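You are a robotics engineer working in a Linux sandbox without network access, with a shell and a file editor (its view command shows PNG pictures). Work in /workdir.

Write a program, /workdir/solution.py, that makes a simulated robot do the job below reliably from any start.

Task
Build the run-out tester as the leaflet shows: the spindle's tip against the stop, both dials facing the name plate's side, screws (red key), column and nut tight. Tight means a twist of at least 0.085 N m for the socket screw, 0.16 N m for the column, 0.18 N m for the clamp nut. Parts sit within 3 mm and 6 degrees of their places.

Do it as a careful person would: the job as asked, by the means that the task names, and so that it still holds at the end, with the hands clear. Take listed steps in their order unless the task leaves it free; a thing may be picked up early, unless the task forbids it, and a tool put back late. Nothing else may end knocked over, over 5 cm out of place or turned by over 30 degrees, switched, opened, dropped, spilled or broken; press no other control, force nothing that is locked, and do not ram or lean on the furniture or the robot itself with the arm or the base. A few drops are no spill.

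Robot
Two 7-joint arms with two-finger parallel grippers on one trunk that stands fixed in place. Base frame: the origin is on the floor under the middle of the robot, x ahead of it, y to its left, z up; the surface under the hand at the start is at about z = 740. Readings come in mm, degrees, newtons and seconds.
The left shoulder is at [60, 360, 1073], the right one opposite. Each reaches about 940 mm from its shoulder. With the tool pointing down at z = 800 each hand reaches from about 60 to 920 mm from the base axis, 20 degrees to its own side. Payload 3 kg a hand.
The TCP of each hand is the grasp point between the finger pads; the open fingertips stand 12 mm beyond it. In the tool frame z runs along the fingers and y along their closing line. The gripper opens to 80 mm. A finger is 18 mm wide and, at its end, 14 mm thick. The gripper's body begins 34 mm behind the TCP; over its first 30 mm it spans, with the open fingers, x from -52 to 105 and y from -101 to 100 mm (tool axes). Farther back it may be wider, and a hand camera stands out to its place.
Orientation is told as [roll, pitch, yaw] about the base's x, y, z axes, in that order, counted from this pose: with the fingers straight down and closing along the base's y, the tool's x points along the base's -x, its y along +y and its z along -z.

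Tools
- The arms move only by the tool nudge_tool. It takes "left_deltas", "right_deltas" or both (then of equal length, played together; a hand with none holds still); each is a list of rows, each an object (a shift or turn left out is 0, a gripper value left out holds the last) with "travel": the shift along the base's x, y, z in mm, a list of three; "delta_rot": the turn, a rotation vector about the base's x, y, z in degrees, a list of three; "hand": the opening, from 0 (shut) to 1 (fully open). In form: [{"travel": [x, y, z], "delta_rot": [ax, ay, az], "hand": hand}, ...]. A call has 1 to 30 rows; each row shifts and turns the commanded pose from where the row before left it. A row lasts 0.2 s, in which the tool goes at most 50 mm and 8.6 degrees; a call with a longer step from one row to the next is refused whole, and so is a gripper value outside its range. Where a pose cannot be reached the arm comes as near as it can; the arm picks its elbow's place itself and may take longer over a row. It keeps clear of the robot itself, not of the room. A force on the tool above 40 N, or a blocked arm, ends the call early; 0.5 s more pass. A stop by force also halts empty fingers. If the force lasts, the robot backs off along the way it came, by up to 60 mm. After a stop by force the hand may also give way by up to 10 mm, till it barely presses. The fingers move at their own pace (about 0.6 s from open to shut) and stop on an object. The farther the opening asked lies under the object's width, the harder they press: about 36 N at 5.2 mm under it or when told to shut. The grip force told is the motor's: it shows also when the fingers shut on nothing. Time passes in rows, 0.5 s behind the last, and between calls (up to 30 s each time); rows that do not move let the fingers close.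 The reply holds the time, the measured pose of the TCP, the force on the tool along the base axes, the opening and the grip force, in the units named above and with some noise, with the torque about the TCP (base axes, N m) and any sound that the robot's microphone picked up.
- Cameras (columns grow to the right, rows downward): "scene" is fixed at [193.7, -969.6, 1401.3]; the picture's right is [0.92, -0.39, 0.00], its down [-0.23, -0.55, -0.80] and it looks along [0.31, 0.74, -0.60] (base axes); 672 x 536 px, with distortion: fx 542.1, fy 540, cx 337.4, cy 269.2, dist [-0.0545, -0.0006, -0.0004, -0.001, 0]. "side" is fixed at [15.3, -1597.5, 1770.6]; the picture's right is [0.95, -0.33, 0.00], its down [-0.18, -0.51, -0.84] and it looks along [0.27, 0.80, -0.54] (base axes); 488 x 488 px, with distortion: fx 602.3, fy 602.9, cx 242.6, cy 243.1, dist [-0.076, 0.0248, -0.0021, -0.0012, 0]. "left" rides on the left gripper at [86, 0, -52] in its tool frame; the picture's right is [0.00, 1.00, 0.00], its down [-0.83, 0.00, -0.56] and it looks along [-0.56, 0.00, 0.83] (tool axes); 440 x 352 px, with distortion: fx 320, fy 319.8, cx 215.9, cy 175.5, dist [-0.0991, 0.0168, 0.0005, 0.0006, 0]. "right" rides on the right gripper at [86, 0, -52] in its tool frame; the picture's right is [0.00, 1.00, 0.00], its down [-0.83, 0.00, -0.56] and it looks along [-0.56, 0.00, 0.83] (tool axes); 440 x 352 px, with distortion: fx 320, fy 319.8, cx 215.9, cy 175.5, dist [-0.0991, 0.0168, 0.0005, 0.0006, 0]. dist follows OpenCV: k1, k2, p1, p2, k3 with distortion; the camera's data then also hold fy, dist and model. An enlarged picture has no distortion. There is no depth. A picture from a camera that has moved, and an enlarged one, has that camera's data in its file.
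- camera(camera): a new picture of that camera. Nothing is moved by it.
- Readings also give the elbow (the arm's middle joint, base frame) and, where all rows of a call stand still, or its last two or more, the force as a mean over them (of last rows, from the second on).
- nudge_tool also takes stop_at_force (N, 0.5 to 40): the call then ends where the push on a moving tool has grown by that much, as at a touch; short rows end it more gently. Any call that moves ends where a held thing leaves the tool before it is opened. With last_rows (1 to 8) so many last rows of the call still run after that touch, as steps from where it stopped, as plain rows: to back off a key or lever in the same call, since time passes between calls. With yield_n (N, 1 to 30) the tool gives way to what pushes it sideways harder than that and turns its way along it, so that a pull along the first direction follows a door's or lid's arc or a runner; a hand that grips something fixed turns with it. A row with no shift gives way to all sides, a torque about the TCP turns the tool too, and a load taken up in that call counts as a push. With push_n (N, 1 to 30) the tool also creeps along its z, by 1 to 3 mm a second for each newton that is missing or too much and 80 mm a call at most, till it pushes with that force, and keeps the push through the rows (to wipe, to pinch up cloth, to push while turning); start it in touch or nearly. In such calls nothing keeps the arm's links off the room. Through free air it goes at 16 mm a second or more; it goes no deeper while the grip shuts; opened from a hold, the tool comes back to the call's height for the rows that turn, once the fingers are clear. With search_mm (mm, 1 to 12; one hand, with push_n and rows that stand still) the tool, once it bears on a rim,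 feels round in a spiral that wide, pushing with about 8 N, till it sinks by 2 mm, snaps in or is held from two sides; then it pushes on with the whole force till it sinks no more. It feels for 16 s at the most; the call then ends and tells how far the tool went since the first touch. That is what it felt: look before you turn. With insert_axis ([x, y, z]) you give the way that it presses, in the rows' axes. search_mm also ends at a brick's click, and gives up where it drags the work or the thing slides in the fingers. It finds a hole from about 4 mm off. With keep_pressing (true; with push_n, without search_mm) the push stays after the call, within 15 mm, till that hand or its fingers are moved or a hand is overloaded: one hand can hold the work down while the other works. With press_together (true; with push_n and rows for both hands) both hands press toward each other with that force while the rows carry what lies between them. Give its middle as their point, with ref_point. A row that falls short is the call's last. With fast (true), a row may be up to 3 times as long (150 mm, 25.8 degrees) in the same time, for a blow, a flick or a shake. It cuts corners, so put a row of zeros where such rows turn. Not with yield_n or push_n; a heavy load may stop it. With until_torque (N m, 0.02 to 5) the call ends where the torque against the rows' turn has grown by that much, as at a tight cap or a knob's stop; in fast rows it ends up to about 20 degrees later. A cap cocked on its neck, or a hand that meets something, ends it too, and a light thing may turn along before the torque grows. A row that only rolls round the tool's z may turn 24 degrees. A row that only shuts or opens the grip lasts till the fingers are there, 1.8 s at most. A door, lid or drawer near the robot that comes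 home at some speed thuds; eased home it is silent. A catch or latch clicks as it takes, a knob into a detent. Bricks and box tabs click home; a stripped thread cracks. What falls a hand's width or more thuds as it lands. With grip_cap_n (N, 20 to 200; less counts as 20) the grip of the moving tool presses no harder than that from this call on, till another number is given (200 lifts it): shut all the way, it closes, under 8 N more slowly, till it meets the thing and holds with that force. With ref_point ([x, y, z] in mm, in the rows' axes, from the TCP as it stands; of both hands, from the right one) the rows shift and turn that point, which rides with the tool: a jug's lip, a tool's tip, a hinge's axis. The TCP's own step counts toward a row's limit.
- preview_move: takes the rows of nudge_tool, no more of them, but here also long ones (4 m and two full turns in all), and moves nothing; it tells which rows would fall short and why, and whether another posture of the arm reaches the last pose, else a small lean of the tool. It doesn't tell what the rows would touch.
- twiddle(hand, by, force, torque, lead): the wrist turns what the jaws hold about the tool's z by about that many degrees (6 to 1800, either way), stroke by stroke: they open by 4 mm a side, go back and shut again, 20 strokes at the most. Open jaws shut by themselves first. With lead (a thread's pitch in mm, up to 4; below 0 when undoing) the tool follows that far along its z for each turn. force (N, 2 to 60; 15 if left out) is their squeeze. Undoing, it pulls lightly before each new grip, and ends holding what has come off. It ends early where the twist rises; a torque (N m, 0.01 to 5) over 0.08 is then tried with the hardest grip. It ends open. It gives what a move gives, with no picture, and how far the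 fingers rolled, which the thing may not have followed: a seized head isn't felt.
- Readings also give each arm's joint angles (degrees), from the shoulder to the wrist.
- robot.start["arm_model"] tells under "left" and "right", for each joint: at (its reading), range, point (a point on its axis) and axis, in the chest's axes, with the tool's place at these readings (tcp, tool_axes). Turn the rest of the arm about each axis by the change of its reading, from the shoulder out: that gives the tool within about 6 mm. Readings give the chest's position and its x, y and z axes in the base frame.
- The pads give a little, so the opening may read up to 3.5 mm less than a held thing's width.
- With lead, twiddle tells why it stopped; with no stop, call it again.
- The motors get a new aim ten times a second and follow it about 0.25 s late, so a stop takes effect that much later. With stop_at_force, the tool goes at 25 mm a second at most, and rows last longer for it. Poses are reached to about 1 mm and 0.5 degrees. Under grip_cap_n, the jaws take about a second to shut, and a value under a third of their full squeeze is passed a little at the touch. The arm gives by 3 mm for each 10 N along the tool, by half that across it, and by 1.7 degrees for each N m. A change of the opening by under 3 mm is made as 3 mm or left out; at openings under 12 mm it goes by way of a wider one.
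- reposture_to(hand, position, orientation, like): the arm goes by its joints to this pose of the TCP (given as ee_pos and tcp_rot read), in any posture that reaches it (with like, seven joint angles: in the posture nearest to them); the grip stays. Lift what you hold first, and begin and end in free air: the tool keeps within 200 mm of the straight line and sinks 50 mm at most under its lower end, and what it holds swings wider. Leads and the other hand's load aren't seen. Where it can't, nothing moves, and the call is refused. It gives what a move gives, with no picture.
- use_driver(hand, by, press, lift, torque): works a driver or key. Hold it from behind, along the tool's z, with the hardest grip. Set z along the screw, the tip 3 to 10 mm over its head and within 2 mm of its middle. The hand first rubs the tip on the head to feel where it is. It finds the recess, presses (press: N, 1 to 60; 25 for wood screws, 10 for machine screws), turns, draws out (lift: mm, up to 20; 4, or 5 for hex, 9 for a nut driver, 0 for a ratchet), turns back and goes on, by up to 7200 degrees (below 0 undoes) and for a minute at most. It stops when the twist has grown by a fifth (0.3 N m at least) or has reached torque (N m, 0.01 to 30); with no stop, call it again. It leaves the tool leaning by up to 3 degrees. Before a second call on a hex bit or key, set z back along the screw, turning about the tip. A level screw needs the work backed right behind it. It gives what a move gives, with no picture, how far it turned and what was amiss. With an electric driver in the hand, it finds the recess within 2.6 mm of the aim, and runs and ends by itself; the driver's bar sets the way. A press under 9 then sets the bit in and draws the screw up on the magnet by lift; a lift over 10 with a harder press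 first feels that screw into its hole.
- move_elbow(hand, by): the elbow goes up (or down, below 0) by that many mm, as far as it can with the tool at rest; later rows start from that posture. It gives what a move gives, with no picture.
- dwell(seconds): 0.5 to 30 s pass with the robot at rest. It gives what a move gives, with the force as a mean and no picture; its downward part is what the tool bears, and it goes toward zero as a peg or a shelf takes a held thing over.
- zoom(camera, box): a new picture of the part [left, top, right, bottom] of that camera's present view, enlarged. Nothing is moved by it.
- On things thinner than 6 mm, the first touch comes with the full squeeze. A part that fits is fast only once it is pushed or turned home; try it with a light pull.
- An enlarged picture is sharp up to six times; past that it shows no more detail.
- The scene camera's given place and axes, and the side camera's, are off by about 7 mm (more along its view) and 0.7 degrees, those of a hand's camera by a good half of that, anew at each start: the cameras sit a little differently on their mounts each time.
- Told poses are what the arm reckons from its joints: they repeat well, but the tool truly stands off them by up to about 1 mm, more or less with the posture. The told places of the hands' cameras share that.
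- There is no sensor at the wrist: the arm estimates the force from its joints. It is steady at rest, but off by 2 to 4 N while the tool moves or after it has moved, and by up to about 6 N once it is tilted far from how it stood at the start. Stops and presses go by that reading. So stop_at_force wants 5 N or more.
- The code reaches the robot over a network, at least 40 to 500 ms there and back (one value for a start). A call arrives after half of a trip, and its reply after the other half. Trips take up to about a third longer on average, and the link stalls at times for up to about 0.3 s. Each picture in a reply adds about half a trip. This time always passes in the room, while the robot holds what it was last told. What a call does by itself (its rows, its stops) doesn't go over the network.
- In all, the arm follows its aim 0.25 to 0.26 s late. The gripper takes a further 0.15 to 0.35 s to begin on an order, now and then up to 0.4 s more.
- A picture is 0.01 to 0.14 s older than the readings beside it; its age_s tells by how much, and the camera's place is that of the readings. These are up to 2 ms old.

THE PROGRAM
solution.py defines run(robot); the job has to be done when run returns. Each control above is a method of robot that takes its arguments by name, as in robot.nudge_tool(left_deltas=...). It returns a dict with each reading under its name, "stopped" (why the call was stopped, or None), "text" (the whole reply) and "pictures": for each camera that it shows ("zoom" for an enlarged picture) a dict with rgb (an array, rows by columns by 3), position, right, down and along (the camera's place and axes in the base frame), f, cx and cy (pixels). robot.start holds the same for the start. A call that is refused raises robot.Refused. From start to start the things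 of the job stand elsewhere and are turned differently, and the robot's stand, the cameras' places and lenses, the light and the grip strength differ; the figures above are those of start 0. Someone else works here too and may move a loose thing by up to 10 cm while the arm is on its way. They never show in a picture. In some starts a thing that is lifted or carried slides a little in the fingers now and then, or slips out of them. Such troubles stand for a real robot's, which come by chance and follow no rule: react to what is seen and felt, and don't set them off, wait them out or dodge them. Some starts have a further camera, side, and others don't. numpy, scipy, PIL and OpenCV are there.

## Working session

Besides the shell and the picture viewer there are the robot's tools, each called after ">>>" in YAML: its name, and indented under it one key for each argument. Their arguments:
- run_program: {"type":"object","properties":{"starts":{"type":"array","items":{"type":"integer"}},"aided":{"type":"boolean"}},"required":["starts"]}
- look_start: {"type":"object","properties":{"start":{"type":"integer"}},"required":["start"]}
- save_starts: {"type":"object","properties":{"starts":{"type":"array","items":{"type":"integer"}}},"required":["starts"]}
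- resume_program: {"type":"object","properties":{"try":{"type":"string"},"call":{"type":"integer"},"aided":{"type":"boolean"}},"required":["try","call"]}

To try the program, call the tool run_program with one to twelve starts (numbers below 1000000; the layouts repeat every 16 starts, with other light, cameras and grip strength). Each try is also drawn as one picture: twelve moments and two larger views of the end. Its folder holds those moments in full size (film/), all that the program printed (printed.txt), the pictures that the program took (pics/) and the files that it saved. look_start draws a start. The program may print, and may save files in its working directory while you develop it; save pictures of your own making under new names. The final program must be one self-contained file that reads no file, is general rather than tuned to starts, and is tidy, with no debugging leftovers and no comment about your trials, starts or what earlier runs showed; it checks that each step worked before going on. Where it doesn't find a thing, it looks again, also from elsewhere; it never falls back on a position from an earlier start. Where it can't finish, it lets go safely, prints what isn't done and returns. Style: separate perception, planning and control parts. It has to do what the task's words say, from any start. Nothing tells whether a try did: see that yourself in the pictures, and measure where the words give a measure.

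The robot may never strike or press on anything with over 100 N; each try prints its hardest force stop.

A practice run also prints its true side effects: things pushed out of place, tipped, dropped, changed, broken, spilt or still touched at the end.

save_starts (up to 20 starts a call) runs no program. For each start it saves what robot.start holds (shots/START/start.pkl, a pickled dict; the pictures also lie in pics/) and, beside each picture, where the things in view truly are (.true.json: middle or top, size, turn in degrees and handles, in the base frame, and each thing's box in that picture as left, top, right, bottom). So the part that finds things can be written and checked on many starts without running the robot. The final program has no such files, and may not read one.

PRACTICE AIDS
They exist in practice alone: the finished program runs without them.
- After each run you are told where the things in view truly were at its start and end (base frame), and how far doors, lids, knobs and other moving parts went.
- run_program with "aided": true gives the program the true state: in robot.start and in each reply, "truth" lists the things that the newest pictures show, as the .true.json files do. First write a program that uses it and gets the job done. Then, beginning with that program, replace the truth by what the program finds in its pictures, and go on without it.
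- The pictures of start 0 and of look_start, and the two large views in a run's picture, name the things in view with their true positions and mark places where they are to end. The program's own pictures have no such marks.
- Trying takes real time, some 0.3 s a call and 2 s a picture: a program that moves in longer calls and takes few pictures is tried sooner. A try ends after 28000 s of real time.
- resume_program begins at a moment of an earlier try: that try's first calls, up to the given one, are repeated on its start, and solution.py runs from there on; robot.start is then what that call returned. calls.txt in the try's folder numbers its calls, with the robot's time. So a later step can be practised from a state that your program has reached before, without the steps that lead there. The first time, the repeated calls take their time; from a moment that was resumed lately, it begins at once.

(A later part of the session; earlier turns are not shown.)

View /tmp/m.png

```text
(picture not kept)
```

```bash
cd /workdir; cat src/60_grasps.py
```

```text
# ======================================================================================
# Planning: how a part is taken, handed over and put in
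# ======================================================================================

STAND_OFF = 45.0            # the straight way into and out of a grasp
FINGER_GAPS = ((6.0, 0.0), (3.5, 0.5), (2.0, 1.3))      # between each open finger and the part, with its cost
PAD_SPOTS = ((0, 3, 0.0), (0, 6, 0.2), (0, 8, 0.6), (0, 9.5, 1.2), (4.5, 7.5, 1.0), (-4.5, 7.5, 1.0))
HAND_OVER_COST = 3.5
AWKWARD = 7.0               # the cost of laying a part aside above which rougher grasps are weighed too
LIFT = 2.0                  # a part that is laid down is planned that far over the floor, and then felt down
HOVER = 10.0                # how far a part hangs over the first touch while it is looked at


def along_axis(width, *stations):
    """Pinches across a round part, for (place on its axis, cost) pairs."""
    return [((0, 0, z), Y, width, cost) for z, cost in stations]


# Where a part can be pinched: (point, closing line, width, cost).
PINCHES = {
    VEE: [((0, -2, 19), X, 14, 0), ((0, -26, 4.7), X, 14, 1.2), ((0, 0, 24), Y, 30, 0.4), ((0, -11.5, 5), Y, 53, 1.5),
          ((0, 10, 17), Z, 34, 1.2), ((0, -10, 17), Z, 34, 1.2), ((0, -28, 4.7), Z, 9.4, 1.5)],
    SCREW: along_axis(9.9, (19, 0), (20, 0.3)) + along_axis(5.7, (5, 0.2), (3, 0.4)) + [((0, 0, 11), Z, 22, 1.5)],
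    KEY: [((0, 0, KEY_HANDLE), Y, 15, 0), ((0, 0, 70), Y, 5.2, 2), ((0, 0, 70), X, 5.2, 2)],
    ROD: along_axis(8, (86, 0), (70, 0.2), (50, 0.3)),
    STOP: along_axis(12, (41, 0), (28, 0.3)) + along_axis(8, (4, 1)),
    SPINDLE: along_axis(8, *((z, abs(z - 78) / 50) for z in range(36, 101, 8))) + along_axis(11.8, (127, 0.8)),
    COLUMN: along_axis(18, (62, 0), (66, 0.3), (70, 1), (48, 0.1), (35, 0), (24, 0)) + along_axis(28.6, (6, 1))
    + along_axis(7.6, (84, 2.5)),
    SLEEVE: along_axis(28, (42, 0), (45, 0.3), (25, 0), (11, 0.2)) + [((0, 0, 25), Z, 50, 1.2)],
    ARM: [((0, y, 6), X, 32, abs(y + 30) / 40) for y in (-48, -34, -17, 0)]
    + [((x, -70, 6), Y, 20, 1.5) for x in (-27, 27)] + [((0, y, 6), Z, 12, 1) for y in (-70, -48, -17)],
    WASHER: along_axis(28, (4, 0)) + [((8, 0, 4), Z, 8, 0.6)],
    NUT: along_axis(32.4, (12.5, 0), (15, 0.3)) + along_axis(20, (2.5, 1)) + [((0, 0, 10), Z, 20, 0.8)],
    DIAL: [((0, 0, z), Y, 18.2, 0) for z in (2, 9)] + [((0, 0, 0), turn(Y, a) @ X, 41, 0.3 + abs(a) / 60) for a in (0, 25, -25, 50, -50)]
    + [((0, 0, -37), turn(Z, a) @ X, 8, 0.9) for a in range(0, 180, 15)],
}


@dataclass(eq=False)
class Grasp:
    """A way to hold a part: T is the tool's pose in the part's frame, spot how far out on the pads the part is.

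    The grasps of a family differ only in the way of approach."""
    T: np.ndarray
    width: float
    cost: float
    rough: bool = False
    spot: float = 0.0
    family: tuple = ()

    @property
    def coaxial(self):
        return self.T[2, 2] < -0.9985 and np.hypot(*self.T[:2, 3]) < 2.5


@lru_cache(maxsize=None)
def grasps(kind):
    """The grasps that a kind's pinches allow, from all sides."""
    found = []
    for point, closing, width, cost in PINCHES[kind]:
        angles = range(0, 360, 15) if not kind.round or point[0] else (0,) if closing is Z else range(0, 181, 15)
        for angle, side in itertools.product(angles, (1, -1)):
            approach = turn(closing, angle) @ frame(closing, -Z)[:, 0]
            R = frame(approach, np.cross(side * closing, approach))
            found += [Grasp(pose(point - R @ (x, 0, z), R), width, cost + extra + 0.15 * (angle % 90 != 0),
                            spot=z, family=(point, width, x, z)) for x, z, extra in PAD_SPOTS]
    return found


def rough_grasps(part, square, heights):
    """Grasps from above in which the part may turn as the jaws shut: good enough to lift it out of a corner.

    Their yaws count from square; the fingertips go down to these shares of the part's height."""
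    found, skin, radius = [], apply(part.T, part.shape.skin), part.shape.radius
    bulk = apply(part.T, part.shape.spots[0].mean(0))
    offsets = np.arange(-radius - 3, radius + 4, 1.5 if radius < 15 else 6)
    for yaw, pitch, offset, height in itertools.product(range(0, 360, 15), (0, 15, -15, 30, -30), offsets, heights):
        R = tool_rotation(square + yaw, pitch)
        T = pose(part.centre + offset * unit(R[:, 0] * (1, 1, 0)), R)
        T[2, 3] += skin[:, 2].min() + 0.5 + height * np.ptp(skin[:, 2]) - apply(T, hand_shape(10).corners)[:, 2].min()
        between = apply(inverse(T), skin)
        between = between[(np.abs(between[:, 0]) < 9.5) & (between[:, 2] < 12.5)]
        inner = between[(np.abs(between[:, 0]) < 7.5) & (between[:, 2] < 9.5)]
        if len(inner) and np.ptp(inner[:, 0]) > 4 and np.ptp(between[:, 1]) < 62:
            width = np.ptp(between[:, 1])
            wedge = np.clip(width - np.ptp(inner[:, 1]) - 1, 0, 4)
            T = T @ pose(Y * (between[:, 1].min() + between[:, 1].max()) / 2)
            lever = np.linalg.norm((T[:3, 3] - bulk)[:2])
            found.append(Grasp(inverse(part.T) @ T, np.ceil(width), 1 + (3 * lever + width) / radius + 2 * height + wedge, True))
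    return found


@lru_cache(maxsize=None)
def way_is_free(kind, grasp, finger_gap):
    """Whether the open fingers get in and out past the part itself, and only the pads touch it when they shut."""
    skin, hand = apply(inverse(grasp.T), kind.shape.skin), hand_shape(grasp.width + 2 * finger_gap)
    return (grasp.rough or hand_shape(grasp.width + 2).distance(skin).min() > 0.3) and \
        all(hand.distance(skin + d * Z).min() > 0.6 * min(finger_gap, 3.5) for d in (0, 8, 18, 30, STAND_OFF))


def same_poses(kind, T, step=15):
    """The poses that a part cannot tell from T; those of a round part include the ones with a level y axis."""
    if not kind.round:
        return kind.likenesses(T)
    level = lambda P: pose(P[:3, 3], frame(P[:3, 2], Z if abs(P[2, 2]) < 0.99 else X))
    return [level(P) @ spin(Z, angle) for P in kind.likenesses(T) for angle in range(0, 360, step)]


@dataclass(eq=False)
class Contact:
    """An arm's tool at a part, with the opening at which it comes or goes and its posture."""
    arm: object
    grasp: Grasp
    part_pose: np.ndarray
    opening: float
    posture: np.ndarray
    cost: float

    @property
    def T(self):
        return self.part_pose @ self.grasp.T


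@dataclass
class Plan:
    """Take, give and receive (None without a hand-over), and put."""
    cost: float
    take: Contact
    put: Contact
    give: Contact = None
    receive: Contact = None


@dataclass
class Push:
    """An arm's shut fingers come in, and then go by run_up to the tool pose T."""
    cost: float
    arm: object
    posture: np.ndarray
    T: np.ndarray
    run_up: np.ndarray

    @property
    def start(self):
        return shifted(self.T, -self.run_up)


def touching(point, way, R):
    """The tool pose, turned as R, at which the shut fingertips push on a point along a way."""
    corners = hand_shape(0).corners
    tips = corners[corners[:, 2] > 0] @ R.T
    return pose(point - tips[tips @ way > (tips @ way).max() - 0.3].mean(0), R)


@dataclass
class Strokes:
    """An arm turns a part by span degrees at a time, from a pose and posture on; helper: where the other hand is."""
    cost: float
    arm: object
    posture: np.ndarray
    start: np.ndarray
    span: float
    helper: Push


def shunning(shunned, arm, T):
    """The cost of trying again what has failed."""
    return sum(5.0 for other, S in shunned if other is arm and (np.array(gap(S, T)) < (12, 25)).all())


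class Site:
    """The ways in which the hands can get at a part in any of some poses. They are worked out when asked for.

    With entry, the part is let down that far into its place, and the camera should see the mouth at a slant."""

    def __init__(self, kind, ways, poses, things, entry=None, shunned=()):
        self.kind, self.poses, self.entry, self.shunned = kind, poses, entry, shunned
        self.rise = 20 if entry is None else entry + HOVER
        self.room = Room([thing for thing in things if thing.kind.colour != SOFT])
        self.soft = Room([thing for thing in things if thing.kind.colour == SOFT])
        downward = -np.array(poses)[:, 2, :3] @ np.array([grasp.T[:3, 2] for grasp in ways]).T
        lean = np.degrees(np.arccos(np.clip(downward.T, -1, 1)))
        bounds = np.where(lean < 66, (0.5 if entry is None else 1.6) * (lean / 30) ** 2, np.inf)
        if entry is not None:
            self.mouths = np.array([kind.shape.foot(P) for P in poses]) + entry * Z
            cameras = np.array([(grasp.T @ CAMERA_IN_TOOL)[:, 3] for grasp in ways])
            eyes = np.einsum("pij,wj->wpi", np.array(poses)[:, :3], cameras) + self.rise * Z
            slant = np.degrees(np.arcsin(unit(eyes - self.mouths)[..., 2]))
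            bounds += (np.maximum(40 - slant, 0) / 14) ** 2 + (np.maximum(slant - 65, 0) / 10) ** 2
        self.bounds = dict(zip(ways, bounds))
        self.least = {grasp: bounds.min() for grasp, bounds in self.bounds.items()}
        self.fit = lru_cache(maxsize=None)(self.fit)
        self.best = lru_cache(maxsize=None)(self.best)

    def fit(self, grasp, p):
        """The cost of the tightness round a grasp at the pose number p, and the best opening there."""
        T = self.poses[p] @ grasp.T
        best = np.inf, None
        for finger_gap, cost in FINGER_GAPS:
            hand = hand_shape(grasp.width + 2 * finger_gap)
            if cost < best[0] and self.room.around(hand, T, 1) > -0.5 and way_is_free(self.kind, grasp, finger_gap):
                free = 5.0
                for step in [shifted(T, Z * z) for z in (4, 15, *range(30, int(self.rise), 20))] + \
                            [backed(T, d) for d in (12, 25, STAND_OFF)]:
                    free = min(free, self.room.around(hand, step, 5)) if free > 0.5 else free
                if free > 0.5:
                    cost += 0.12 * (5 - free) ** 2 + (self.soft.items != [] and self.soft.around(hand, T, 1) < 0)
                    best = min(best, (cost, grasp.width + 2 * finger_gap))
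        if best[1] and self.entry is not None and \
                self.room.hides(self.mouths[p] + 2 * Z, apply(T, CAMERA_IN_TOOL[:3, 3]) + self.rise * Z):
            return best[0] + 3, best[1]
        return best

    def best(self, grasp, arm):
        """The best contact of an arm by a grasp, or None."""
        best, bounds = None, self.bounds[grasp]
        for p in np.argsort(bounds):
            if bounds[p] + 0.15 >= (best.cost if best else np.inf):
                break
            T = self.poses[p] @ grasp.T
            cost, opening = self.fit(grasp, p)
            cost += bounds[p] + shunning(self.shunned, arm, T)
            if cost < (best.cost if best else np.inf):
                q = self.room.posture(arm.chain, T)
                if q is not None and cost + arm.chain.strain(q) < (best.cost if best else np.inf):
                    best = Contact(arm, grasp, self.poses[p], opening, q, cost + arm.chain.strain(q))
        return best


class Planner:
    """Finds the cheapest way to bring a part to one of some poses."""

    def __init__(self, world, arms):
        self.world, self.arms = world, arms
        self.shunned = []       # pairs of an arm and a tool pose that have failed

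    def plan(self, part, goals, entry, coaxial=False):
        """The best plan, or None. coaxial: the tool has to be in line with the part when it is put in."""
        takes = Site(part.kind, grasps(part.kind), same_poses(part.kind, part.T), self.world.things(part), shunned=self.shunned)
        puts = self.puts(part, goals, entry, coaxial)
        best = self.direct(takes, puts)
        if best is None or best.cost > HAND_OVER_COST + 1:
            limit = best.cost if best else np.inf
            best = self.handed(self.contacts(takes, 0.8, limit), puts, limit) or best
        return best

    def pass_on(self, arm, goals, entry, coaxial):
        """A plan in which an arm hands the part that it holds to the other, or None."""
        held = Contact(arm, arm.grasp, arm.load.T, arm.pinch + 7, arm.joints, 0)
        return self.handed([(0, held)], self.puts(arm.load, goals, entry, coaxial), np.inf)

    def puts(self, part, goals, entry, coaxial):
        ways = [grasp for grasp in grasps(part.kind) if grasp.coaxial or not coaxial]
        return Site(part.kind, ways, goals, self.world.things(part), entry, self.shunned)

    def aside(self, part):
        """A plan to lay a part down in the open, or None."""
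        kind, things = part.kind, self.world.things(part)
        places = resting_places(self.world, part, at_rest(kind, part.T[:3, :3]), LIFT)
        square = heading(min(self.world.boards, key=part.distance_to).T[:3, 0])
        exact = [replace(grasp, T=inverse(part.T) @ P @ grasp.T)
                 for P in same_poses(kind, part.T) for grasp in grasps(kind) if (P @ grasp.T)[2, 2] < -0.7]
        best = None
        for heights in ((), (0,), (0.4, 0.5, 0.6, 0.7)):
            if places and (best is None or best.cost > AWKWARD):
                ways = rough_grasps(part, square, heights) if heights else exact
                sites = [Site(kind, ways, poses, things, shunned=self.shunned) for poses in ([part.T], places) if ways]
                best = sites and self.direct(*sites, best.cost if best else np.inf) or best
        return best

    def put(self, arm, goals, entry=None):
        """The best contact at one of some poses for the part that an arm holds, or None."""
        part, grasp = arm.load, arm.grasp
        return Site(part.kind, [grasp], goals, self.world.things(part), entry, self.shunned).best(grasp, arm) if goals else None

    def strokes(self, part, thread, helper=None):
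        """The best strokes to screw a part down from above, while the other hand is at the push helper; or None."""
        things, hand, step = self.world.things(part), hand_shape(thread.opening), 7.5
        room = Room(things) if helper is None else \
            Room(things + [Thing(hand_kind(0), helper.T)], helper.arm.chain.links(helper.posture))
        arms = [arm for arm in self.arms if helper is None or arm is not helper.arm]
        needed = 2 if helper is None else 4
        tools = [pose(apply(part.T, thread.grip_height * Z), tool_rotation(-step * k)) for k in range(round(360 / step))]
        free = [all(room.around(hand, shifted(T, z * Z), 5) > needed for z in (-thread.length, 0, 15)) for T in tools]
        options = []
        for arm, first in itertools.product(arms, range(1, len(tools))[::2]):
            way_in = helper is None or all(room.around(hand, shifted(tools[first], z * Z)) > 12 for z in (STAND_OFF, 90, 140))
            q = start = room.posture(arm.chain, tools[first]) if free[first - 1] and free[first] and way_in else None
            strain = 0.0
            for count in range(1, 17 if q is not None else 0):
                k = (first + count) % len(tools)
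                q = arm.chain.trace(q, [tools[k]]) if free[k] else None
                if q is None or arm.chain.margin(q)[6] < 12:
                    break
                strain = max(strain, arm.chain.strain(q), arm.chain.strain(start))
                options.append(Strokes(strain - count * step / 40, arm, start, tools[first], count * step, helper))
        return min((option for option in options if option.span >= 40), key=lambda option: option.cost, default=None)

    def steadied_strokes(self, nut, thread, gauge_seat):
        """The best strokes for the nut while the other hand's fingertips bar the gauge arm from turning along; or None."""
        B, level = self.world.base.T, Thing(ARM, self.world.base.T @ gauge_seat.T)
        room = Room(self.world.things(gauge_seat.part) + [level])
        touches = [touching(apply(level.T, ARM_FLANK), B[:3, 0], B[:3, :3] @ tool_rotation(yaw + half, -lean if half == 0 else lean))
                   for yaw in range(0, 91, 15) for lean in (52, 62, 72, 82) for half in (0, 180)]
        pushes = self.pushes(room, touches, B[:3, 0], 7, lambda T: 0)
        options = filter(None, (self.strokes(nut, thread, push) for push in pushes if push.cost < 5))
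        return min(options, key=lambda option: option.cost + option.helper.cost, default=None)

    def spindle_push(self, seat):
        """The best push on the spindle's thick end that ends with the spindle home; or None."""
        B = self.world.base.T
        end = apply(B @ seat.T, seat.kind.shape.corners[:, 2].max() * Z)
        touches = [touching(end, -B[:3, 0], B[:3, :3] @ turn(Y, lean) @ tool_rotation(yaw)) for yaw in (0, 180) for lean in (0, 15, 30, 42)]
        return next(iter(self.pushes(Room(self.world.things(seat.part)), touches, -B[:3, 0], 9, lambda T: angle_between(T[:3, 2], -Z) / 60)), None)

    def pushes(self, room, touches, way, run_up, cost):
        """The pushes along a way that have room and are in reach, from some tool poses with their costs; the best first."""
        found = []
        for T in touches:
            start = shifted(T, -run_up * way)
            if all(room.around(hand_shape(0), backed(start, d), 5) > 3 for d in (0, 12, 25, STAND_OFF)) and \
                    room.around(hand_shape(0), shifted(T, -2 * way), 2) > 1:
                for arm in self.arms:
                    q = room.posture(arm.chain, start)
                    if q is not None and room.posture(arm.chain, backed(start, STAND_OFF)) is not None:
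                        found.append(Push(cost(T) + arm.chain.strain(q) + shunning(self.shunned, arm, T), arm, q, T, run_up * way))
        return sorted(found, key=lambda push: push.cost)

    def overreach(self, contact):
        """The cost of reaching over to the other arm's side."""
        return max(0.0, -contact.T[1, 3] * np.sign(contact.arm.chain.points[1, 1]) + 60) / 150

    def direct(self, takes, puts, limit=np.inf):
        """The best plan in which one hand takes and puts the part that costs less than limit, or None."""
        bound = lambda grasp: 1.5 * grasp.cost + takes.least[grasp] + puts.least[grasp]
        best = None
        for grasp in sorted(puts.least, key=bound):
            if bound(grasp) + 0.3 >= limit:
                break
            for arm in self.arms:
                take = takes.best(grasp, arm)
                put = take and puts.best(grasp, arm)
                if put:
                    cost = 1.5 * grasp.cost + take.cost + put.cost + self.overreach(take)
                    if cost < limit:
                        limit, best = cost, Plan(cost, take, put)
        return best

    def contacts(self, site, weight, limit):
        """The best few contacts of each family at a site, with their costs; the grasp's own counts by weight."""
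        bound = lambda grasp: weight * grasp.cost + site.least[grasp]
        found, taken = [], Counter()
        for grasp in sorted(site.least, key=bound):
            if bound(grasp) + HAND_OVER_COST >= limit:
                break
            if taken[grasp.family] < 8:
                contacts = list(filter(None, (site.best(grasp, arm) for arm in self.arms)))
                found += [(weight * grasp.cost + contact.cost + self.overreach(contact), contact) for contact in contacts]
                taken[grasp.family] += bool(contacts)
        return found

    def handed(self, takes, site, limit):
        """The best plan with a hand-over from one of the rated contacts takes that costs less than limit, or None."""
        puts = takes and self.contacts(site, 1.2, limit - min(cost for cost, _ in takes))
        if not puts:
            return None
        turns = same_poses(site.kind, np.eye(4), 45)
        tools = np.array([[P @ put.grasp.T for P in turns] for _, put in puts])
        widths = np.array([[put.grasp.width] for _, put in puts])
        costs = np.array([[cost + a + HAND_OVER_COST for a, _ in puts] for cost, _ in takes])
        possible = np.array([tips_apart(take.grasp, tools, widths) & [[put.arm is not take.arm] for _, put in puts]
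                             for _, take in takes]) & (costs < limit)[:, :, None]
        choices = np.argwhere(possible)
        best, tried = None, 0
        for t, p, k in choices[np.argsort(costs[choices[:, 0], choices[:, 1]], kind="stable")][:6000]:
            (_, take), (_, put), cost = takes[t], puts[p], costs[t, p]
            if cost + 0.3 >= limit or tried > (10 if best else 60):
                break
            tightness, opening = hands_apart(take.grasp, put.grasp, tuple(turns[k].ravel()))
            if cost + tightness < limit:
                tried += 1
                meeting = self.meeting(site, take, put, turns[k], opening)
                if meeting and cost + tightness + meeting[0].cost + meeting[1].cost < limit:
                    limit = cost + tightness + meeting[0].cost + meeting[1].cost
                    best = Plan(limit, take, put, *meeting)
        return best

    def meeting(self, site, take, put, P, opening):
        """The two contacts of a hand-over, low over a free spot of the bench; or None."""
        room = site.room
        giver, taker = take.grasp.T[:3, 2], (P @ put.grasp.T)[:3, 2]
        across = -np.sign(take.arm.chain.points[1, 1]) * Y
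        level = frame(across, -Z) @ frame(giver - taker, giver + taker).T

        def contacts(point, R):
            T = pose(point, R) @ pose(-take.grasp.T[:3, 3])
            found = []
            for arm, grasp, part_pose, width in ((take.arm, take.grasp, T, take.grasp.width + 7), (put.arm, put.grasp, T @ P, opening)):
                tool = part_pose @ grasp.T
                free = min(each.around(hand_shape(width), tool, 25) for each in (room, site.soft))
                q = room.posture(arm.chain, tool) if free > 20 else None
                if q is None or room.posture(arm.chain, backed(tool, STAND_OFF)) is None:
                    return None
                found.append(Contact(arm, grasp, part_pose, width, q,
                                     0.5 * arm.chain.strain(q) + 0.4 * max(tool[2, 2] + 0.7, 0)))
            links = [contact.arm.chain.links(contact.posture) for contact in found]
            return found if Room([], links[0]).around_links(links[1]) > 10 else None

        rolls = (0, 30, -30, 60, -60) if angle_between(giver, taker) < 150 else range(0, 360, 45)
        turns = [turn(Z, yaw) @ turn(Y, roll) @ level for yaw in (0, 30, -30) for roll in rolls]
        rated = [(found[0].cost + found[1].cost, R) for R, found in ((R, contacts((480, 0, 980), R)) for R in turns) if found]
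        spots = sorted(itertools.product((420, 480, 540), (-180, -90, 0, 90, 180), (860, 900, 940, 980)),
                       key=lambda p: p[2] - min(np.linalg.norm(p[:2] - self.world.base.centre[:2]), 170) + 0.1 * abs(p[1]))
        for cost, R in sorted(rated, key=lambda entry: entry[0])[:1]:
            for spot in spots:
                found = contacts(spot, R)
                if found and found[0].cost + found[1].cost < cost + 0.4:
                    return found
        return None


def tips_apart(giver, tools, widths):
    """A quick test of many tool poses on a part: whether their fingertips stay off those of a hand that holds it."""
    T = inverse(giver.T) @ tools
    apart = T[..., 2, 2] < 0.55
    for x, side, out, z in itertools.product((-6.5, 0, 6.5), (-1, 1), (1, 12), (12, 2)):
        p = T[..., :3, 3] + x * T[..., :3, 0] + (side * (widths / 2 + out))[..., None] * T[..., :3, 1] + z * T[..., :3, 2]
        apart &= (np.abs(p[..., 0]) > 10.5) | (p[..., 2] > 13) | (np.abs(np.abs(p[..., 1]) - giver.width / 2 - 7) > 9)
    return apart


@lru_cache(maxsize=None)
def hands_apart(giver, taker, likeness):
    """The cost of the tightness between two hands on one part, and the opening for the one that takes it."""
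    T = inverse(giver.T) @ np.reshape(likeness, (4, 4)) @ taker.T
    if T[2, 2] > 0.55:
        return np.inf, None
    high = shifted(np.eye(4), 2 * TABLE_Z * Z)
    for finger_gap, cost in FINGER_GAPS[:2]:
        free = 6.0
        moves = [(giver.width, taker.width + 2 * finger_gap, backed(T, d)) for d in (0, 10, 22, STAND_OFF)]
        moves += [(giver.width + 7, taker.width, shifted(T, d * Z)) for d in (0, 10, 22, STAND_OFF)]
        for giver_opening, taker_opening, P in moves:
            if free > 2.4:
                free = min(free, hand_room(round(giver_opening)).around(hand_shape(taker_opening), high @ P, 6))
        if free > 2.4:
            return cost + 0.15 * (6 - free) ** 2, taker.width + 2 * finger_gap
    return np.inf, None


@lru_cache(maxsize=None)
def hand_room(opening):
    """The room round a hand that stands far above the bench."""
    return Room([Thing(hand_kind(opening), pose(2 * TABLE_Z * Z))])
```

```bash
cd /workdir; ls runs/041_start100 | grep -v state_ ; cat src/75_motion.py src/70_control.py
```

```text
calls.txt
film
film.png
first.pkl
log.txt
pics
printed.txt
solution.py
start.pkl
views.pkl
# ======================================================================================
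# Control: moves through the room
# ======================================================================================

BERTH = 14.0        # the room that a travelling hand keeps round itself
CRUISE_Z = 812.0    # it stays above this height, and so above any lying part that has not been seen
LEVELS = (0, 830, 865, 900, 935, 970, 1020, 1070)      # the heights at which it may swing across


def swing_stops(poses):
    """The numbers of the poses that a swing is sent to: the robot takes it in one go only if it is fairly straight."""
    points = np.array(poses)[:, :3, 3]
    stray = np.linalg.norm(points - np.linspace(points[0], points[-1], len(points)), axis=1).max()
    sink = points[[0, -1], 2].min() - points[:, 2].min()
    return [len(poses) - 1] if stray < 170 and sink < 35 else [len(poses) // 2, len(poses) - 1]


class Mover:
    """Takes the hands from pose to pose without touching anything."""

    def __init__(self, rig, world):
        self.rig, self.world = rig, world

    def room(self, arm, *but):
        """The room that everything but its own load leaves an arm."""
        other = self.rig.other(arm)
        things = [thing for thing in self.world.things(arm.load, *but) if thing.kind.colour != SOFT]
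        return Room(things + self.world.unseen() + [other.hand], other.chain.links(other.joints))

    @staticmethod
    def clearance(room, arm, T):
        free = room.around(hand_shape(arm.width), T, BERTH)
        return min(free, room.around(arm.load.shape, T @ arm.hold, BERTH)) if arm.load else free

    def outsets(self, arm, room):
        """Poses and postures to set out from: the arm's own, and then those a clear step to the side."""
        yield arm.aim, arm.joints
        free = min(self.clearance(room, arm, arm.aim) - 1, 3.0)
        for length, yaw in itertools.product((45, 90), range(0, 360, 45)):
            path = glide(arm.aim, shifted(arm.aim, length * (turn(Z, yaw) @ X + 0.3 * Z)), 8)
            q = arm.chain.trace(arm.joints, path[::-3][::-1])
            if q is not None and all(self.clearance(room, arm, T) >= free for T in path):
                yield path[-1], q

    def routes(self, arm, room, outset, joints, goal, like):
        """Clear routes, the lowest first: the poses that lead up, and the postures and poses of the swing from there."""
        chain = arm.chain
        link_room = min(room.around_links(chain.links(joints)) - 1, 0)
        ends = [(T, min(self.clearance(room, arm, T) - 1, 3.0)) for T in (outset, goal)]
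        corners = np.vstack([hand_shape(arm.width).corners] + ([apply(arm.hold, arm.load.shape.corners)] if arm.load else []))

        def clear(T):
            away = [np.linalg.norm(T[:2, 3] - end[:2, 3]) + gap(T, end)[1] for end, _ in ends]
            needed = min([BERTH] + [free + 0.25 * distance for distance, (_, free) in zip(away, ends)])
            return (min(away) < 40 or apply(T, corners)[:, 2].min() > CRUISE_Z) and self.clearance(room, arm, T) >= needed

        def way_up(T, q, free, level):
            """The pose and the posture at a level over an end. A load is lifted away from the bench's edge."""
            ways = [Z + 0.7 * X] if arm.load and T is outset and self.world.near_edge(T[:3, 3]) else []
            outward = unit((T[:3, 3] - chain.shoulder) * (1, 1, 0))
            for way in ways + [Z, Z + 0.6 * outward] + [Z - 1.5 * T[:3, 2]] * int(T[2, 2] < 0.2):
                path = glide(T, shifted(T, way * max(level - T[2, 3], 0) / way[2]), 16)
                top = chain.trace(q, [T] + path[::-3][::-1])
                if top is not None and all(self.clearance(room, arm, P) >= free for P in path):
                    return path[-1], top
            return None

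        for level in LEVELS:
            if level and level < min(outset[2, 3], goal[2, 3]) + 10:
                continue
            tops = [way_up(T, q, free, level) for (T, free), q in zip(ends, (joints, like))]
            if all(tops):
                (start, first), (end, last) = tops
                postures = np.linspace(first, last, 2 + int(np.max(np.abs(last - first) / (1.5, 1.5, 2, 2, 5, 5, 7))))
                poses = chain.forward(postures)[0]
                if all(map(clear, poses)) and all(room.around_links(chain.links(q)) > link_room for q in postures[::-4]):
                    yield (outset, start), postures, [*poses[:-1], end]

    def travel(self, arm, goal, like=None, then=None):
        """Goes to a pose, in a posture much like the one given; makes sure that the pose then is in reach from there."""
        room = self.room(arm)
        if room.around_links(arm.chain.links(arm.joints)) < 0:
            self.straighten(arm)
        like = room.posture(arm.chain, goal) if like is None else like
        if like is None:
            raise Failure("a pose is out of reach")
        outsets = itertools.islice(self.outsets(arm, room), 9)
        route = next((route for outset in outsets for route in self.routes(arm, room, *outset, goal, like)), None)
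        if route is None:
            raise Failure("no clear way was found")
        way_up, postures, poses = route
        for T in way_up:
            self.go_straight(arm, T)
        for first, stop in itertools.pairwise([0] + swing_stops(poses)):
            try:
                self.rig.swing(arm, poses[stop], postures[stop])
            except Refusal:
                self.follow(arm, poses[first + 1:stop + 1])
        self.go_straight(arm, goal)
        if then is not None and not self.rig.allows(arm, glide(arm.aim, then)):
            raise Failure("the last stretch is out of reach")

    def follow(self, arm, poses):
        """Goes through some poses in straight stretches."""
        path = [T for A, B in itertools.pairwise([arm.aim, *poses]) for T in glide(A, B, 40.0)]
        if self.rig.play(arm, path)["stopped"] or gap(arm.T, poses[-1])[0] > 6:
            raise Failure(f"the {arm.side} arm did not arrive")

    def go_straight(self, arm, goal):
        if max(gap(arm.aim, goal)) > 0.5:
            self.follow(arm, [goal])

    def slide(self, arm, goal, step=15.0, force=None):
        """Goes straight to a pose, step mm a row, or till it meets that force; tells whether it got there."""
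        options = {"stop_at_force": force} if force else {}
        return not self.rig.play(arm, glide(arm.aim, goal, step=step), **options)["stopped"]

    def settle(self, arm, goal):
        """Comes down to a pose, and on the way makes up for what the arm stands off its aim."""
        for rise in (3, 0):
            lag = arm.aim @ inverse(arm.T)
            self.slide(arm, shifted(lag @ goal, rise * Z), 6.0)

    def straighten(self, arm):
        """Brings an elbow back up that has drifted to the side, as it does in long turns of the tool."""
        if abs(arm.joints[2]) > 30:
            self.rig.work("move_elbow", arm, by=150)

    def rise(self, arm):
        """Lifts the hand straight up till it and its load are clear of everything."""
        room = self.room(arm)
        heights = [z for z in range(20, 160, 10) if self.clearance(room, arm, shifted(arm.aim, z * Z)) > 10]
        return self.slide(arm, shifted(arm.aim, (heights[0] if heights else 60) * Z), 12.0)

    def get_clear(self, arm):
        """Lifts a hand out from among the things, if it is there."""
        if self.clearance(self.room(arm), arm, arm.T) < 4:
            arm.aim = arm.T
            self.rise(arm)

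    def park(self, arm):
        """Takes an arm up and out of the other's way; where the other hems it in, that goes first."""
        try:
            self.retire(arm)
        except Failure:
            self.retire(self.rig.other(arm))
            self.retire(arm)

    def retire(self, arm):
        posture = np.array([-20, -45, 0, 130, 0, 95, np.clip(arm.joints[6], -135, 45)])
        if np.abs(arm.joints - posture)[:6].max() > 15:
            self.travel(arm, arm.chain.forward(posture[None])[0][0], posture)
# ======================================================================================
# Control: the two arms
# ======================================================================================

SIDES = ("left", "right")


class Arm:
    """One arm: its last readings, the pose that it was last told, and the part that it holds."""

    def __init__(self, side, start):
        self.side, self.sign = side, 1 if side == "left" else -1
        chest = pose(start["chest position"], np.array(start["chest axes"], float).T)
        self.chain = Chain(start["arm_model"][side], chest)
        self.load = self.hold = self.first_hold = self.pinch = None
        self.read(start)
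        self.aim = self.T
        self.camera = Camera(apply(inverse(self.T), start["pictures"][side]["position"]))

    def read(self, reply):
        get = lambda name: np.array(reply[f"{self.side}_{name}"], float)
        self.T = pose(get("ee_pos"), Rotation.from_euler("xyz", get("tcp_rot"), degrees=True).as_matrix() @ DOWN)
        self.joints, self.force, self.torque = get("joint angles"), get("contact_force"), get("wrist_torque")
        self.width = float(get("grip_width"))
        if self.load:
            self.load.T = self.T @ self.hold

    def holds(self, part, T=None, anew=True):
        """Notes which part the hand holds, if any, and where that is; anew unless it is the same hold, better seen."""
        self.load = part
        if part:
            part.T, self.hold = T, inverse(self.T) @ T
            self.first_hold = self.hold if anew else self.first_hold

    @property
    def grasp(self):
        return Grasp(inverse(self.hold), self.pinch, 0, True)

    @property
    def hand(self):
        return Thing(hand_kind(round(self.width)), self.T)


def rows_of(poses):
    """The rows that lead through poses. The robot takes shifts in tenths of a millimetre."""
    travels = np.diff([(T[:3, 3] - poses[0][:3, 3]).round(1) for T in poses], axis=0).round(1)
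    return [{"travel": travel.tolist(), "delta_rot": rotvec(b[:3, :3] @ a[:3, :3].T).round(4).tolist()}
            for travel, a, b in zip(travels, poses, poses[1:])]


class Rig:
    """The robot's controls, with the arms' state kept up to date."""

    def __init__(self, robot):
        self.robot = robot
        self.arms = [Arm(side, robot.start) for side in SIDES]

    def other(self, arm):
        return self.arms[arm is self.arms[0]]

    def call(self, tool, **arguments):
        try:
            reply = getattr(self.robot, tool)(**arguments)
        except self.robot.Refused as refusal:
            raise Refusal(f"{tool} was refused: {refusal}") from refusal
        if "left_ee_pos" in reply:
            for arm in self.arms:
                arm.read(reply)
        return reply

    def work(self, tool, arm, **arguments):
        """Calls a control that moves an arm by itself."""
        reply = self.call(tool, hand=arm.side, **arguments)
        arm.aim = arm.T
        self.check_holds(reply)
        return reply

    def check_holds(self, reply):
        """Raises Slip if a hand's jaws have shut past its part. They open again, and the part is taken to be below."""
        if "left the tool" in (reply["stopped"] or ""):
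            self.call("dwell", seconds=1.0)
        for arm in self.arms:
            part = arm.load
            if part and arm.width < max(min(arm.pinch - 4.5, 0.5 * arm.pinch), 1.5):
                arm.holds(None)
                part.T = shifted(part.T, (BOARD_Z - apply(part.T, part.shape.corners)[:, 2].min()) * Z)
                self.grip(arm, max(arm.pinch, 12))
                raise Slip(f"the {part.kind.name} has slipped out")

    def swing(self, arm, T, posture):
        """Turns the joints evenly to a pose, and to the posture there that is nearest to the one given."""
        angles = Rotation.from_matrix(T[:3, :3] @ DOWN).as_euler("xyz", degrees=True)
        reply = self.work("reposture_to", arm, position=T[:3, 3].tolist(), orientation=angles.tolist(), like=posture.tolist())
        if reply["stopped"] or gap(arm.T, T)[0] > 6:
            raise Failure(f"the {arm.side} arm did not arrive ({reply['stopped']})")
        arm.aim = T

    def play(self, arm, path, opening=None, **options):
        """Sends poses as rows, 30 a call; returns the last reply, which may tell of a stop."""
        for first in range(0, len(path), 30):
            poses = [arm.aim] + path[first:first + 30]
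            rows = rows_of(poses)
            if opening is not None:
                rows[0]["hand"] = float(np.clip(opening / FULL_OPENING, 0, 1))
            arm.aim = poses[-1]
            reply = self.call("nudge_tool", **{arm.side + "_deltas": rows}, **options)
            astray = opening is None and (np.array(gap(arm.aim, arm.T)) > (2.5, 1.2)).any() and np.linalg.norm(arm.force) < 6
            if "on the row's line" in reply["text"]:
                arm.aim = min((T for a, b in zip(poses, poses[1:]) for T in [a] + glide(a, b, step=0.2, turn_step=0.5)),
                              key=lambda T: sum(gap(T, arm.T)))
            elif reply["stopped"] or astray or "push_n" in options:
                arm.aim = arm.T
            self.check_holds(reply)
            if reply["stopped"]:
                break
        return reply

    def grip(self, arm, opening):
        return self.play(arm, [arm.aim], opening)

    def allows(self, arm, path):
        """Whether the robot itself finds a path in reach."""
        poses = [arm.aim] + path[::-1][::len(path) // 30 + 1][::-1]
        return "every row is in reach" in self.call("preview_move", **{arm.side + "_deltas": rows_of(poses)})["text"]
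```

```bash
cd /workdir; cat src/50_kinematics.py src/55_world.py
```

```text
# ======================================================================================
# Planning: what the arms can reach
# ======================================================================================

DOWN = np.diag([-1.0, 1.0, -1.0])       # the tool with its fingers straight down, at yaw 0
LINK_RADIUS, TRUNK_RADIUS = 72.0, 103.0
FOLDED = 230.0      # the wrist's distance from the shoulder when the elbow is all but shut


def tool_rotation(yaw, pitch=0.0):
    """Fingers down, turned by yaw; a pitch above 0 raises the camera's side."""
    return turn(Z, yaw) @ turn(Y, pitch) @ DOWN


def glide(A, B, step=48.0, turn_step=8.3):
    """Evenly spaced poses on the straight way from A (left out) to B."""
    travel, rotation = B[:3, 3] - A[:3, 3], rotvec(B[:3, :3] @ A[:3, :3].T)
    angle = np.linalg.norm(rotation)
    count = int(np.ceil(max(1e-6, np.linalg.norm(travel) / step, angle / turn_step)))
    return [pose(A[:3, 3] + s * travel, turn(rotation, s * angle) @ A[:3, :3]) for s in np.arange(1, count + 1) / count]


class Chain:
    """The joints of one arm. forward and follow work on many postures at once."""

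    SEEDS = np.array([(0, 10, 0, 130, 0, 40, roll) for roll in (-170, -45, 80)], float)

    def __init__(self, model, chest):
        self.rest = np.array(model["at"], float)
        self.low, self.high = np.array(model["range"], float).T
        self.points = apply(chest, model["point"])
        self.axes = unit(model["axis"]) @ chest[:3, :3].T
        u, _, vt = np.linalg.svd(np.array(model["tool_axes"], float).T)
        self.tool = chest @ pose(model["tcp"], u @ vt)
        self.shoulder, self.wrist = self.points[1], apply(inverse(self.tool), self.points[5])
        self.solved = {}

    def forward(self, q):
        """The tool poses, and the points and axes of the joints."""
        R, p = np.tile(np.eye(3), (len(q), 1, 1)), np.zeros((len(q), 3))
        points, axes = [], []
        for j, angle in enumerate(np.radians(q - self.rest).T):
            points.append(R @ self.points[j] + p)
            axes.append(R @ self.axes[j])
            x, y, z = self.axes[j]
            K = np.array([[0, -z, y], [z, 0, -x], [-y, x, 0]])
            R = R @ (np.eye(3) + np.sin(angle)[:, None, None] * K + (1 - np.cos(angle))[:, None, None] * (K @ K))
            p = points[-1] - R @ self.points[j]
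        T = np.tile(np.eye(4), (len(q), 1, 1))
        T[:, :3, :3], T[:, :3, 3] = R, p
        return T @ self.tool, np.stack(points, 1), np.stack(axes, 1)

    def follow(self, q, target, iterations=4, ease=0.0):
        """Small joint steps toward a pose: the new joints, and what is left over in mm.

        With ease, the steps also lead away from the joints' ends and keep the elbow up."""
        for left in range(iterations, -1, -1):
            T, points, axes = self.forward(q)
            turn_left = Rotation.from_matrix(target[:3, :3] @ T[:, :3, :3].transpose(0, 2, 1)).as_rotvec()
            error = np.hstack([(target[:3, 3] - T[:, :3, 3]) / 300, turn_left])
            if not left or (np.abs(error).max() < 3e-4 and not ease):
                return q, 300 * np.linalg.norm(error, axis=1)
            J = np.concatenate([np.cross(axes, T[:, None, :3, 3] - points) / 300, axes], axis=2)
            free = J * np.clip(np.minimum(q - self.low, self.high - q) / 5, 0.05, 1)[:, :, None]
            wish = ease * np.radians(np.clip(q, self.low + 25, self.high - 25) - q - q * (0, 0, 0.5, 0, 0.2, 0, 0))
            error -= np.einsum("nj,nji->ni", wish, J)
            step = free @ np.linalg.solve(J.transpose(0, 2, 1) @ free + 1e-3 * np.eye(6), error[:, :, None])
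            step = np.degrees(step[:, :, 0] + wish)
            step /= np.maximum(np.abs(step).max(axis=1, keepdims=True) / 30, 1)
            q = np.clip(q + step, self.low, self.high)

    def trace(self, q, path):
        """The posture in which a path from q on ends; None if the arm would fall short."""
        for T in path:
            (q,), (left_over,) = self.follow(q[None], T)
            if left_over > 1.5:
                return None
        return q

    def margin(self, q):
        """How far the joints are from their ends. With the wrist straight, its two rolls count as one."""
        margin, roll = np.minimum(q - self.low, self.high - q), q[..., 6] + q[..., 4] * np.maximum(np.cos(np.radians(q[..., 5])), 0)
        margin[..., 6] = np.minimum(margin[..., 6], np.minimum(roll - self.low[6], self.high[6] - roll))
        return margin

    def roll_left(self, q):
        """How far the tool, pointing down, can turn from a posture: clockwise (below 0) and the other way."""
        rolls = q[6], q[6] + q[4] * max(np.cos(np.radians(q[5])), 0)
        rising, falling = max(self.high[6] - max(rolls) - 6, 0), max(min(rolls) - self.low[6] - 6, 0)
        return (-rising, falling) if self.axes[6] @ self.tool[:3, 2] > 0 else (-falling, rising)

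    def strain(self, q):
        """How awkward postures are; 0 is easy."""
        return (np.maximum(25 - self.margin(q).min(axis=-1), 0) / 14) ** 2 + (q[..., 2] / 70) ** 2 \
            + (q[..., 4] / 110) ** 2 + np.maximum(70 - q[..., 3], 0) / 20

    def cramped(self, T):
        """Whether the elbow would have to shut too far at a pose, or on the way up from it."""
        flange = apply(T, self.wrist[2] * Z)
        away = flange + np.hypot(*self.wrist[:2]) * frame(T[:3, 2], self.shoulder - flange)[:, 0] - self.shoulder
        return np.linalg.norm([*away[:2], max(away[2], 0)]) < FOLDED

    def postures(self, T):
        """The postures that reach a pose, or one much like it; the easiest first."""
        if self.cramped(T):
            return self.SEEDS[:0]
        key = (*np.rint(T[:3, 3] / 20), *np.rint(T[:3, 1:3].ravel() * 12))
        if key not in self.solved:
            q, left_over = self.follow(self.follow(self.SEEDS, T, 11, ease=1.0)[0], T)
            q = q[(left_over < 1.5) & (self.margin(q) > (10, 8, 10, 3, 10, 8, 10)).all(axis=1)]
            self.solved[key] = q[np.argsort(self.strain(q))]
        return self.solved[key]

    def links(self, q):
        """The middles of balls that fill the arm from the elbow to the wrist."""
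        (T,), (points,), _ = self.forward(np.array([q]))
        return np.vstack([np.linspace(points[3], points[5], 5), backed(T, 200)[:3, 3]])
# ======================================================================================
# Planning: what is on the bench, and the room that it leaves
# ======================================================================================

class Setback(Exception):
    """A step has to be begun again."""


class Slip(Setback):
    """A hand has lost its part."""


class Failure(Setback):
    """Something did not work; there may be another way."""


class Refusal(Failure):
    """The robot would not make a move."""


class World:
    """The things on the bench, as far as they are known."""

    def __init__(self):
        self.base = Thing(BASE)
        self.boards, self.scenery = [], []
        self.parts = [Thing(kind) for kind in PARTS for _ in range(kind.count)]
        self.built = []

    @property
    def fixtures(self):
        return [self.base] + self.boards + self.scenery

    def known(self, *but):
        return [part for part in self.parts if part.T is not None and part not in but]

    def things(self, *but):
        return [thing for thing in self.fixtures + self.parts if thing.T is not None and thing not in but]

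    def loose(self, kind=None):
        return [part for part in self.parts if part not in self.built and kind in (None, part.kind)]

    def holders(self, kind):
        return [board.T @ T for board in self.boards for holder, T in HOLDERS.get(kind, ()) if board.kind is holder]

    def in_holder(self, part):
        return any((np.array(unlike(part.kind, part.T, T)) < (4.5, 4)).all() for T in self.holders(part.kind))

    def unseen(self):
        """Stand-ins, in their holders, for the parts whose place is not known."""
        return [Thing(part.kind, T) for part in self.parts if part.T is None for T in self.holders(part.kind)]

    def move(self, fixture, T):
        """Gives a fixture a new pose; what is built on the base, or lies on a board, goes with it."""
        riders = self.built if fixture is self.base else \
            [part for part in self.known(*self.built) if over(fixture, part.centre) and part.centre[2] < BOARD_Z + 58]
        for part in riders:
            part.T = T @ inverse(fixture.T) @ part.T
        fixture.T = T

    @property
    def front(self):
        """The x at which the boards begin, a little way in from the bench's edge."""
        return min(apply(board.T, board.shape.corners)[:, 0].min() for board in self.boards)

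    def near_edge(self, point):
        return point[0] < self.front + 70

    def on_bench(self, points):
        """Which points lie near the boards or the base, and not before the bench's edge."""
        near = [thing.shape.distance(apply(inverse(thing.T), points)) < 170 for thing in self.boards + [self.base]]
        return np.any(near, axis=0) & (points[:, 0] > self.front - 60)

    def in_reach(self, points):
        """Which points lie where a part may have rolled to, and a hand can get."""
        return (points[:, 0] > self.front - 60) & (np.hypot(points[:, 0] - 60, np.abs(points[:, 1]) - 360) < 820)

    def set_down(self, part):
        """Corrects the lean and the height of a part that all but rests on a board or the bench."""
        level = laid(part.kind, part.T)
        if gap(level, part.T)[1] < max(3.5, 120 / part.shape.radius):
            part.T = level
        height = self.height(apply(part.T, part.shape.corners))
        if -3 < height < 1.2:
            part.T = shifted(part.T, -height * Z)

    def height(self, points):
        return height_over(self.fixtures, points)


class Room:
    """The free room among some things, and beside the links of an arm."""

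    def __init__(self, things, links=np.zeros((0, 3))):
        self.links = links
        self.items = [(thing.shape, inverse(thing.T), apply(thing.T, thing.shape.skin)) for thing in things]
        self.lows = np.array([skin.min(0) for *_, skin in self.items]).reshape(-1, 3)
        self.highs = np.array([skin.max(0) for *_, skin in self.items]).reshape(-1, 3)

    def near(self, low, high):
        return [self.items[i] for i in np.flatnonzero(((self.lows < high) & (self.highs > low)).all(axis=1))]

    def around(self, shape, T, most=15.0):
        """How far a shape at a pose is from everything, up to most; below 0 it collides."""
        corners, back = apply(T, shape.corners), inverse(T)
        low, high = corners.min(0) - most, corners.max(0) + most
        least = min(most, corners[:, 2].min() - TABLE_Z)
        if len(self.links):
            least = min(least, shape.distance(apply(back, self.links)).min() - LINK_RADIUS)
        for other, other_back, skin in self.near(low, high):
            if least < -1:
                break
            skin = skin[((skin > low) & (skin < high)).all(axis=1)]
            least = min(least, other.distance(apply(other_back, corners)).min(),
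                        shape.distance(apply(back, skin)).min() if len(skin) else most)
        return least

    def around_links(self, links, most=15.0):
        """The same for the links of an arm, which also have to keep off the trunk."""
        reach = LINK_RADIUS + most
        gaps = [reach, links[:, 2].min() - TABLE_Z, np.hypot(*links.T[:2]).min() - TRUNK_RADIUS]
        for other, back, skin in self.near(links.min(0) - reach, links.max(0) + reach):
            close = links[other.distance(apply(back, links)) < reach]
            if len(close):
                gaps.append(np.linalg.norm(skin[::4, None] - close, axis=2).min() if other.radius < 200 else
                            other.distance(apply(back, close)).min())
        if len(self.links):
            gaps.append(np.linalg.norm(links[:, None] - self.links, axis=2).min() - LINK_RADIUS)
        return min(gaps) - LINK_RADIUS

    def hides(self, point, eye):
        low, high = np.minimum(point, eye), np.maximum(point, eye)
        return any(shape.hides(apply(back, [point]), apply(back, eye), 1.0)[0] for shape, back, _ in self.near(low, high))

    def posture(self, chain, T):
        """The easiest posture that reaches a pose with its links clear, or None."""
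        return next((q for q in chain.postures(T) if self.around_links(chain.links(q)) > 12), None)


def lying_on(part, others):
    """Those of the others that lifting the part would lift or tip."""
    def hit(other):
        room = Room([other])
        now = room.around(part.shape, shifted(part.T, 3 * Z))
        return min(room.around(part.shape, shifted(part.T, rise * Z)) for rise in (7, 12, 20, 35)) < min(now, -1.0) \
            or now < -2.5

    return [other for other in others if other.centre[2] > part.centre[2] - 8 and hit(other)]


def resting_places(world, part, level, lift, count=20):
    """Poses of a part, turned as level, so far over spots on a board or between the two that have free room round them."""
    body = (part.shape.skin - part.shape.centre) @ level.T
    plan_view = thinned(body * (1, 1, 0), 5)
    things = world.things(part) + world.unseen()
    skins = np.vstack([apply(thing.T, thing.shape.skin) for thing in things])
    right, left = sorted(board.centre[1] for board in world.boards)
    on_boards = [apply(board.T, (x, y, 0)) for board in world.boards for x in range(-105, 106, 15) for y in range(-120, 121, 15)]
    between = [(x, y, TABLE_Z) for x in range(400, 680, 15) for y in np.arange(right, left, 15)]
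    rated = []
    for spots in (np.array(on_boards), np.array(between)):
        empty = [thing.shape.distance(apply(inverse(thing.T), spots + 5 * Z)) > 3 for thing in things]
        spots = spots[np.all(empty, axis=0) & (spots[:, 0] > max(400, world.front + 70))]
        if len(spots):
            clutter = cKDTree(skins[skins[:, 2] > spots[0, 2] - 3, :2])
            away = np.linalg.norm(spots - part.centre, axis=1)
            for yaw in (0, 45, -45, 90, -90):
                outline = plan_view @ turn(Z, yaw).T
                free = clutter.query((spots[:, None] + outline)[..., :2], distance_upper_bound=45)[0].min(axis=1).clip(0, 45)
                rated += [(away[i] / 25 - free[i], spots[i], yaw) for i in np.flatnonzero((free > 8) & (away > 40))]
    chosen = []
    for _, spot, yaw in sorted(rated, key=lambda entry: entry[0]):
        if len(chosen) < count and all(np.linalg.norm(spot - other) > 40 or yaw != turned for other, turned in chosen):
            chosen.append((spot, yaw))
    return [pose(spot + (lift - body[:, 2].min()) * Z, turn(Z, yaw) @ level) @ pose(-part.shape.centre) for spot, yaw in chosen]
```

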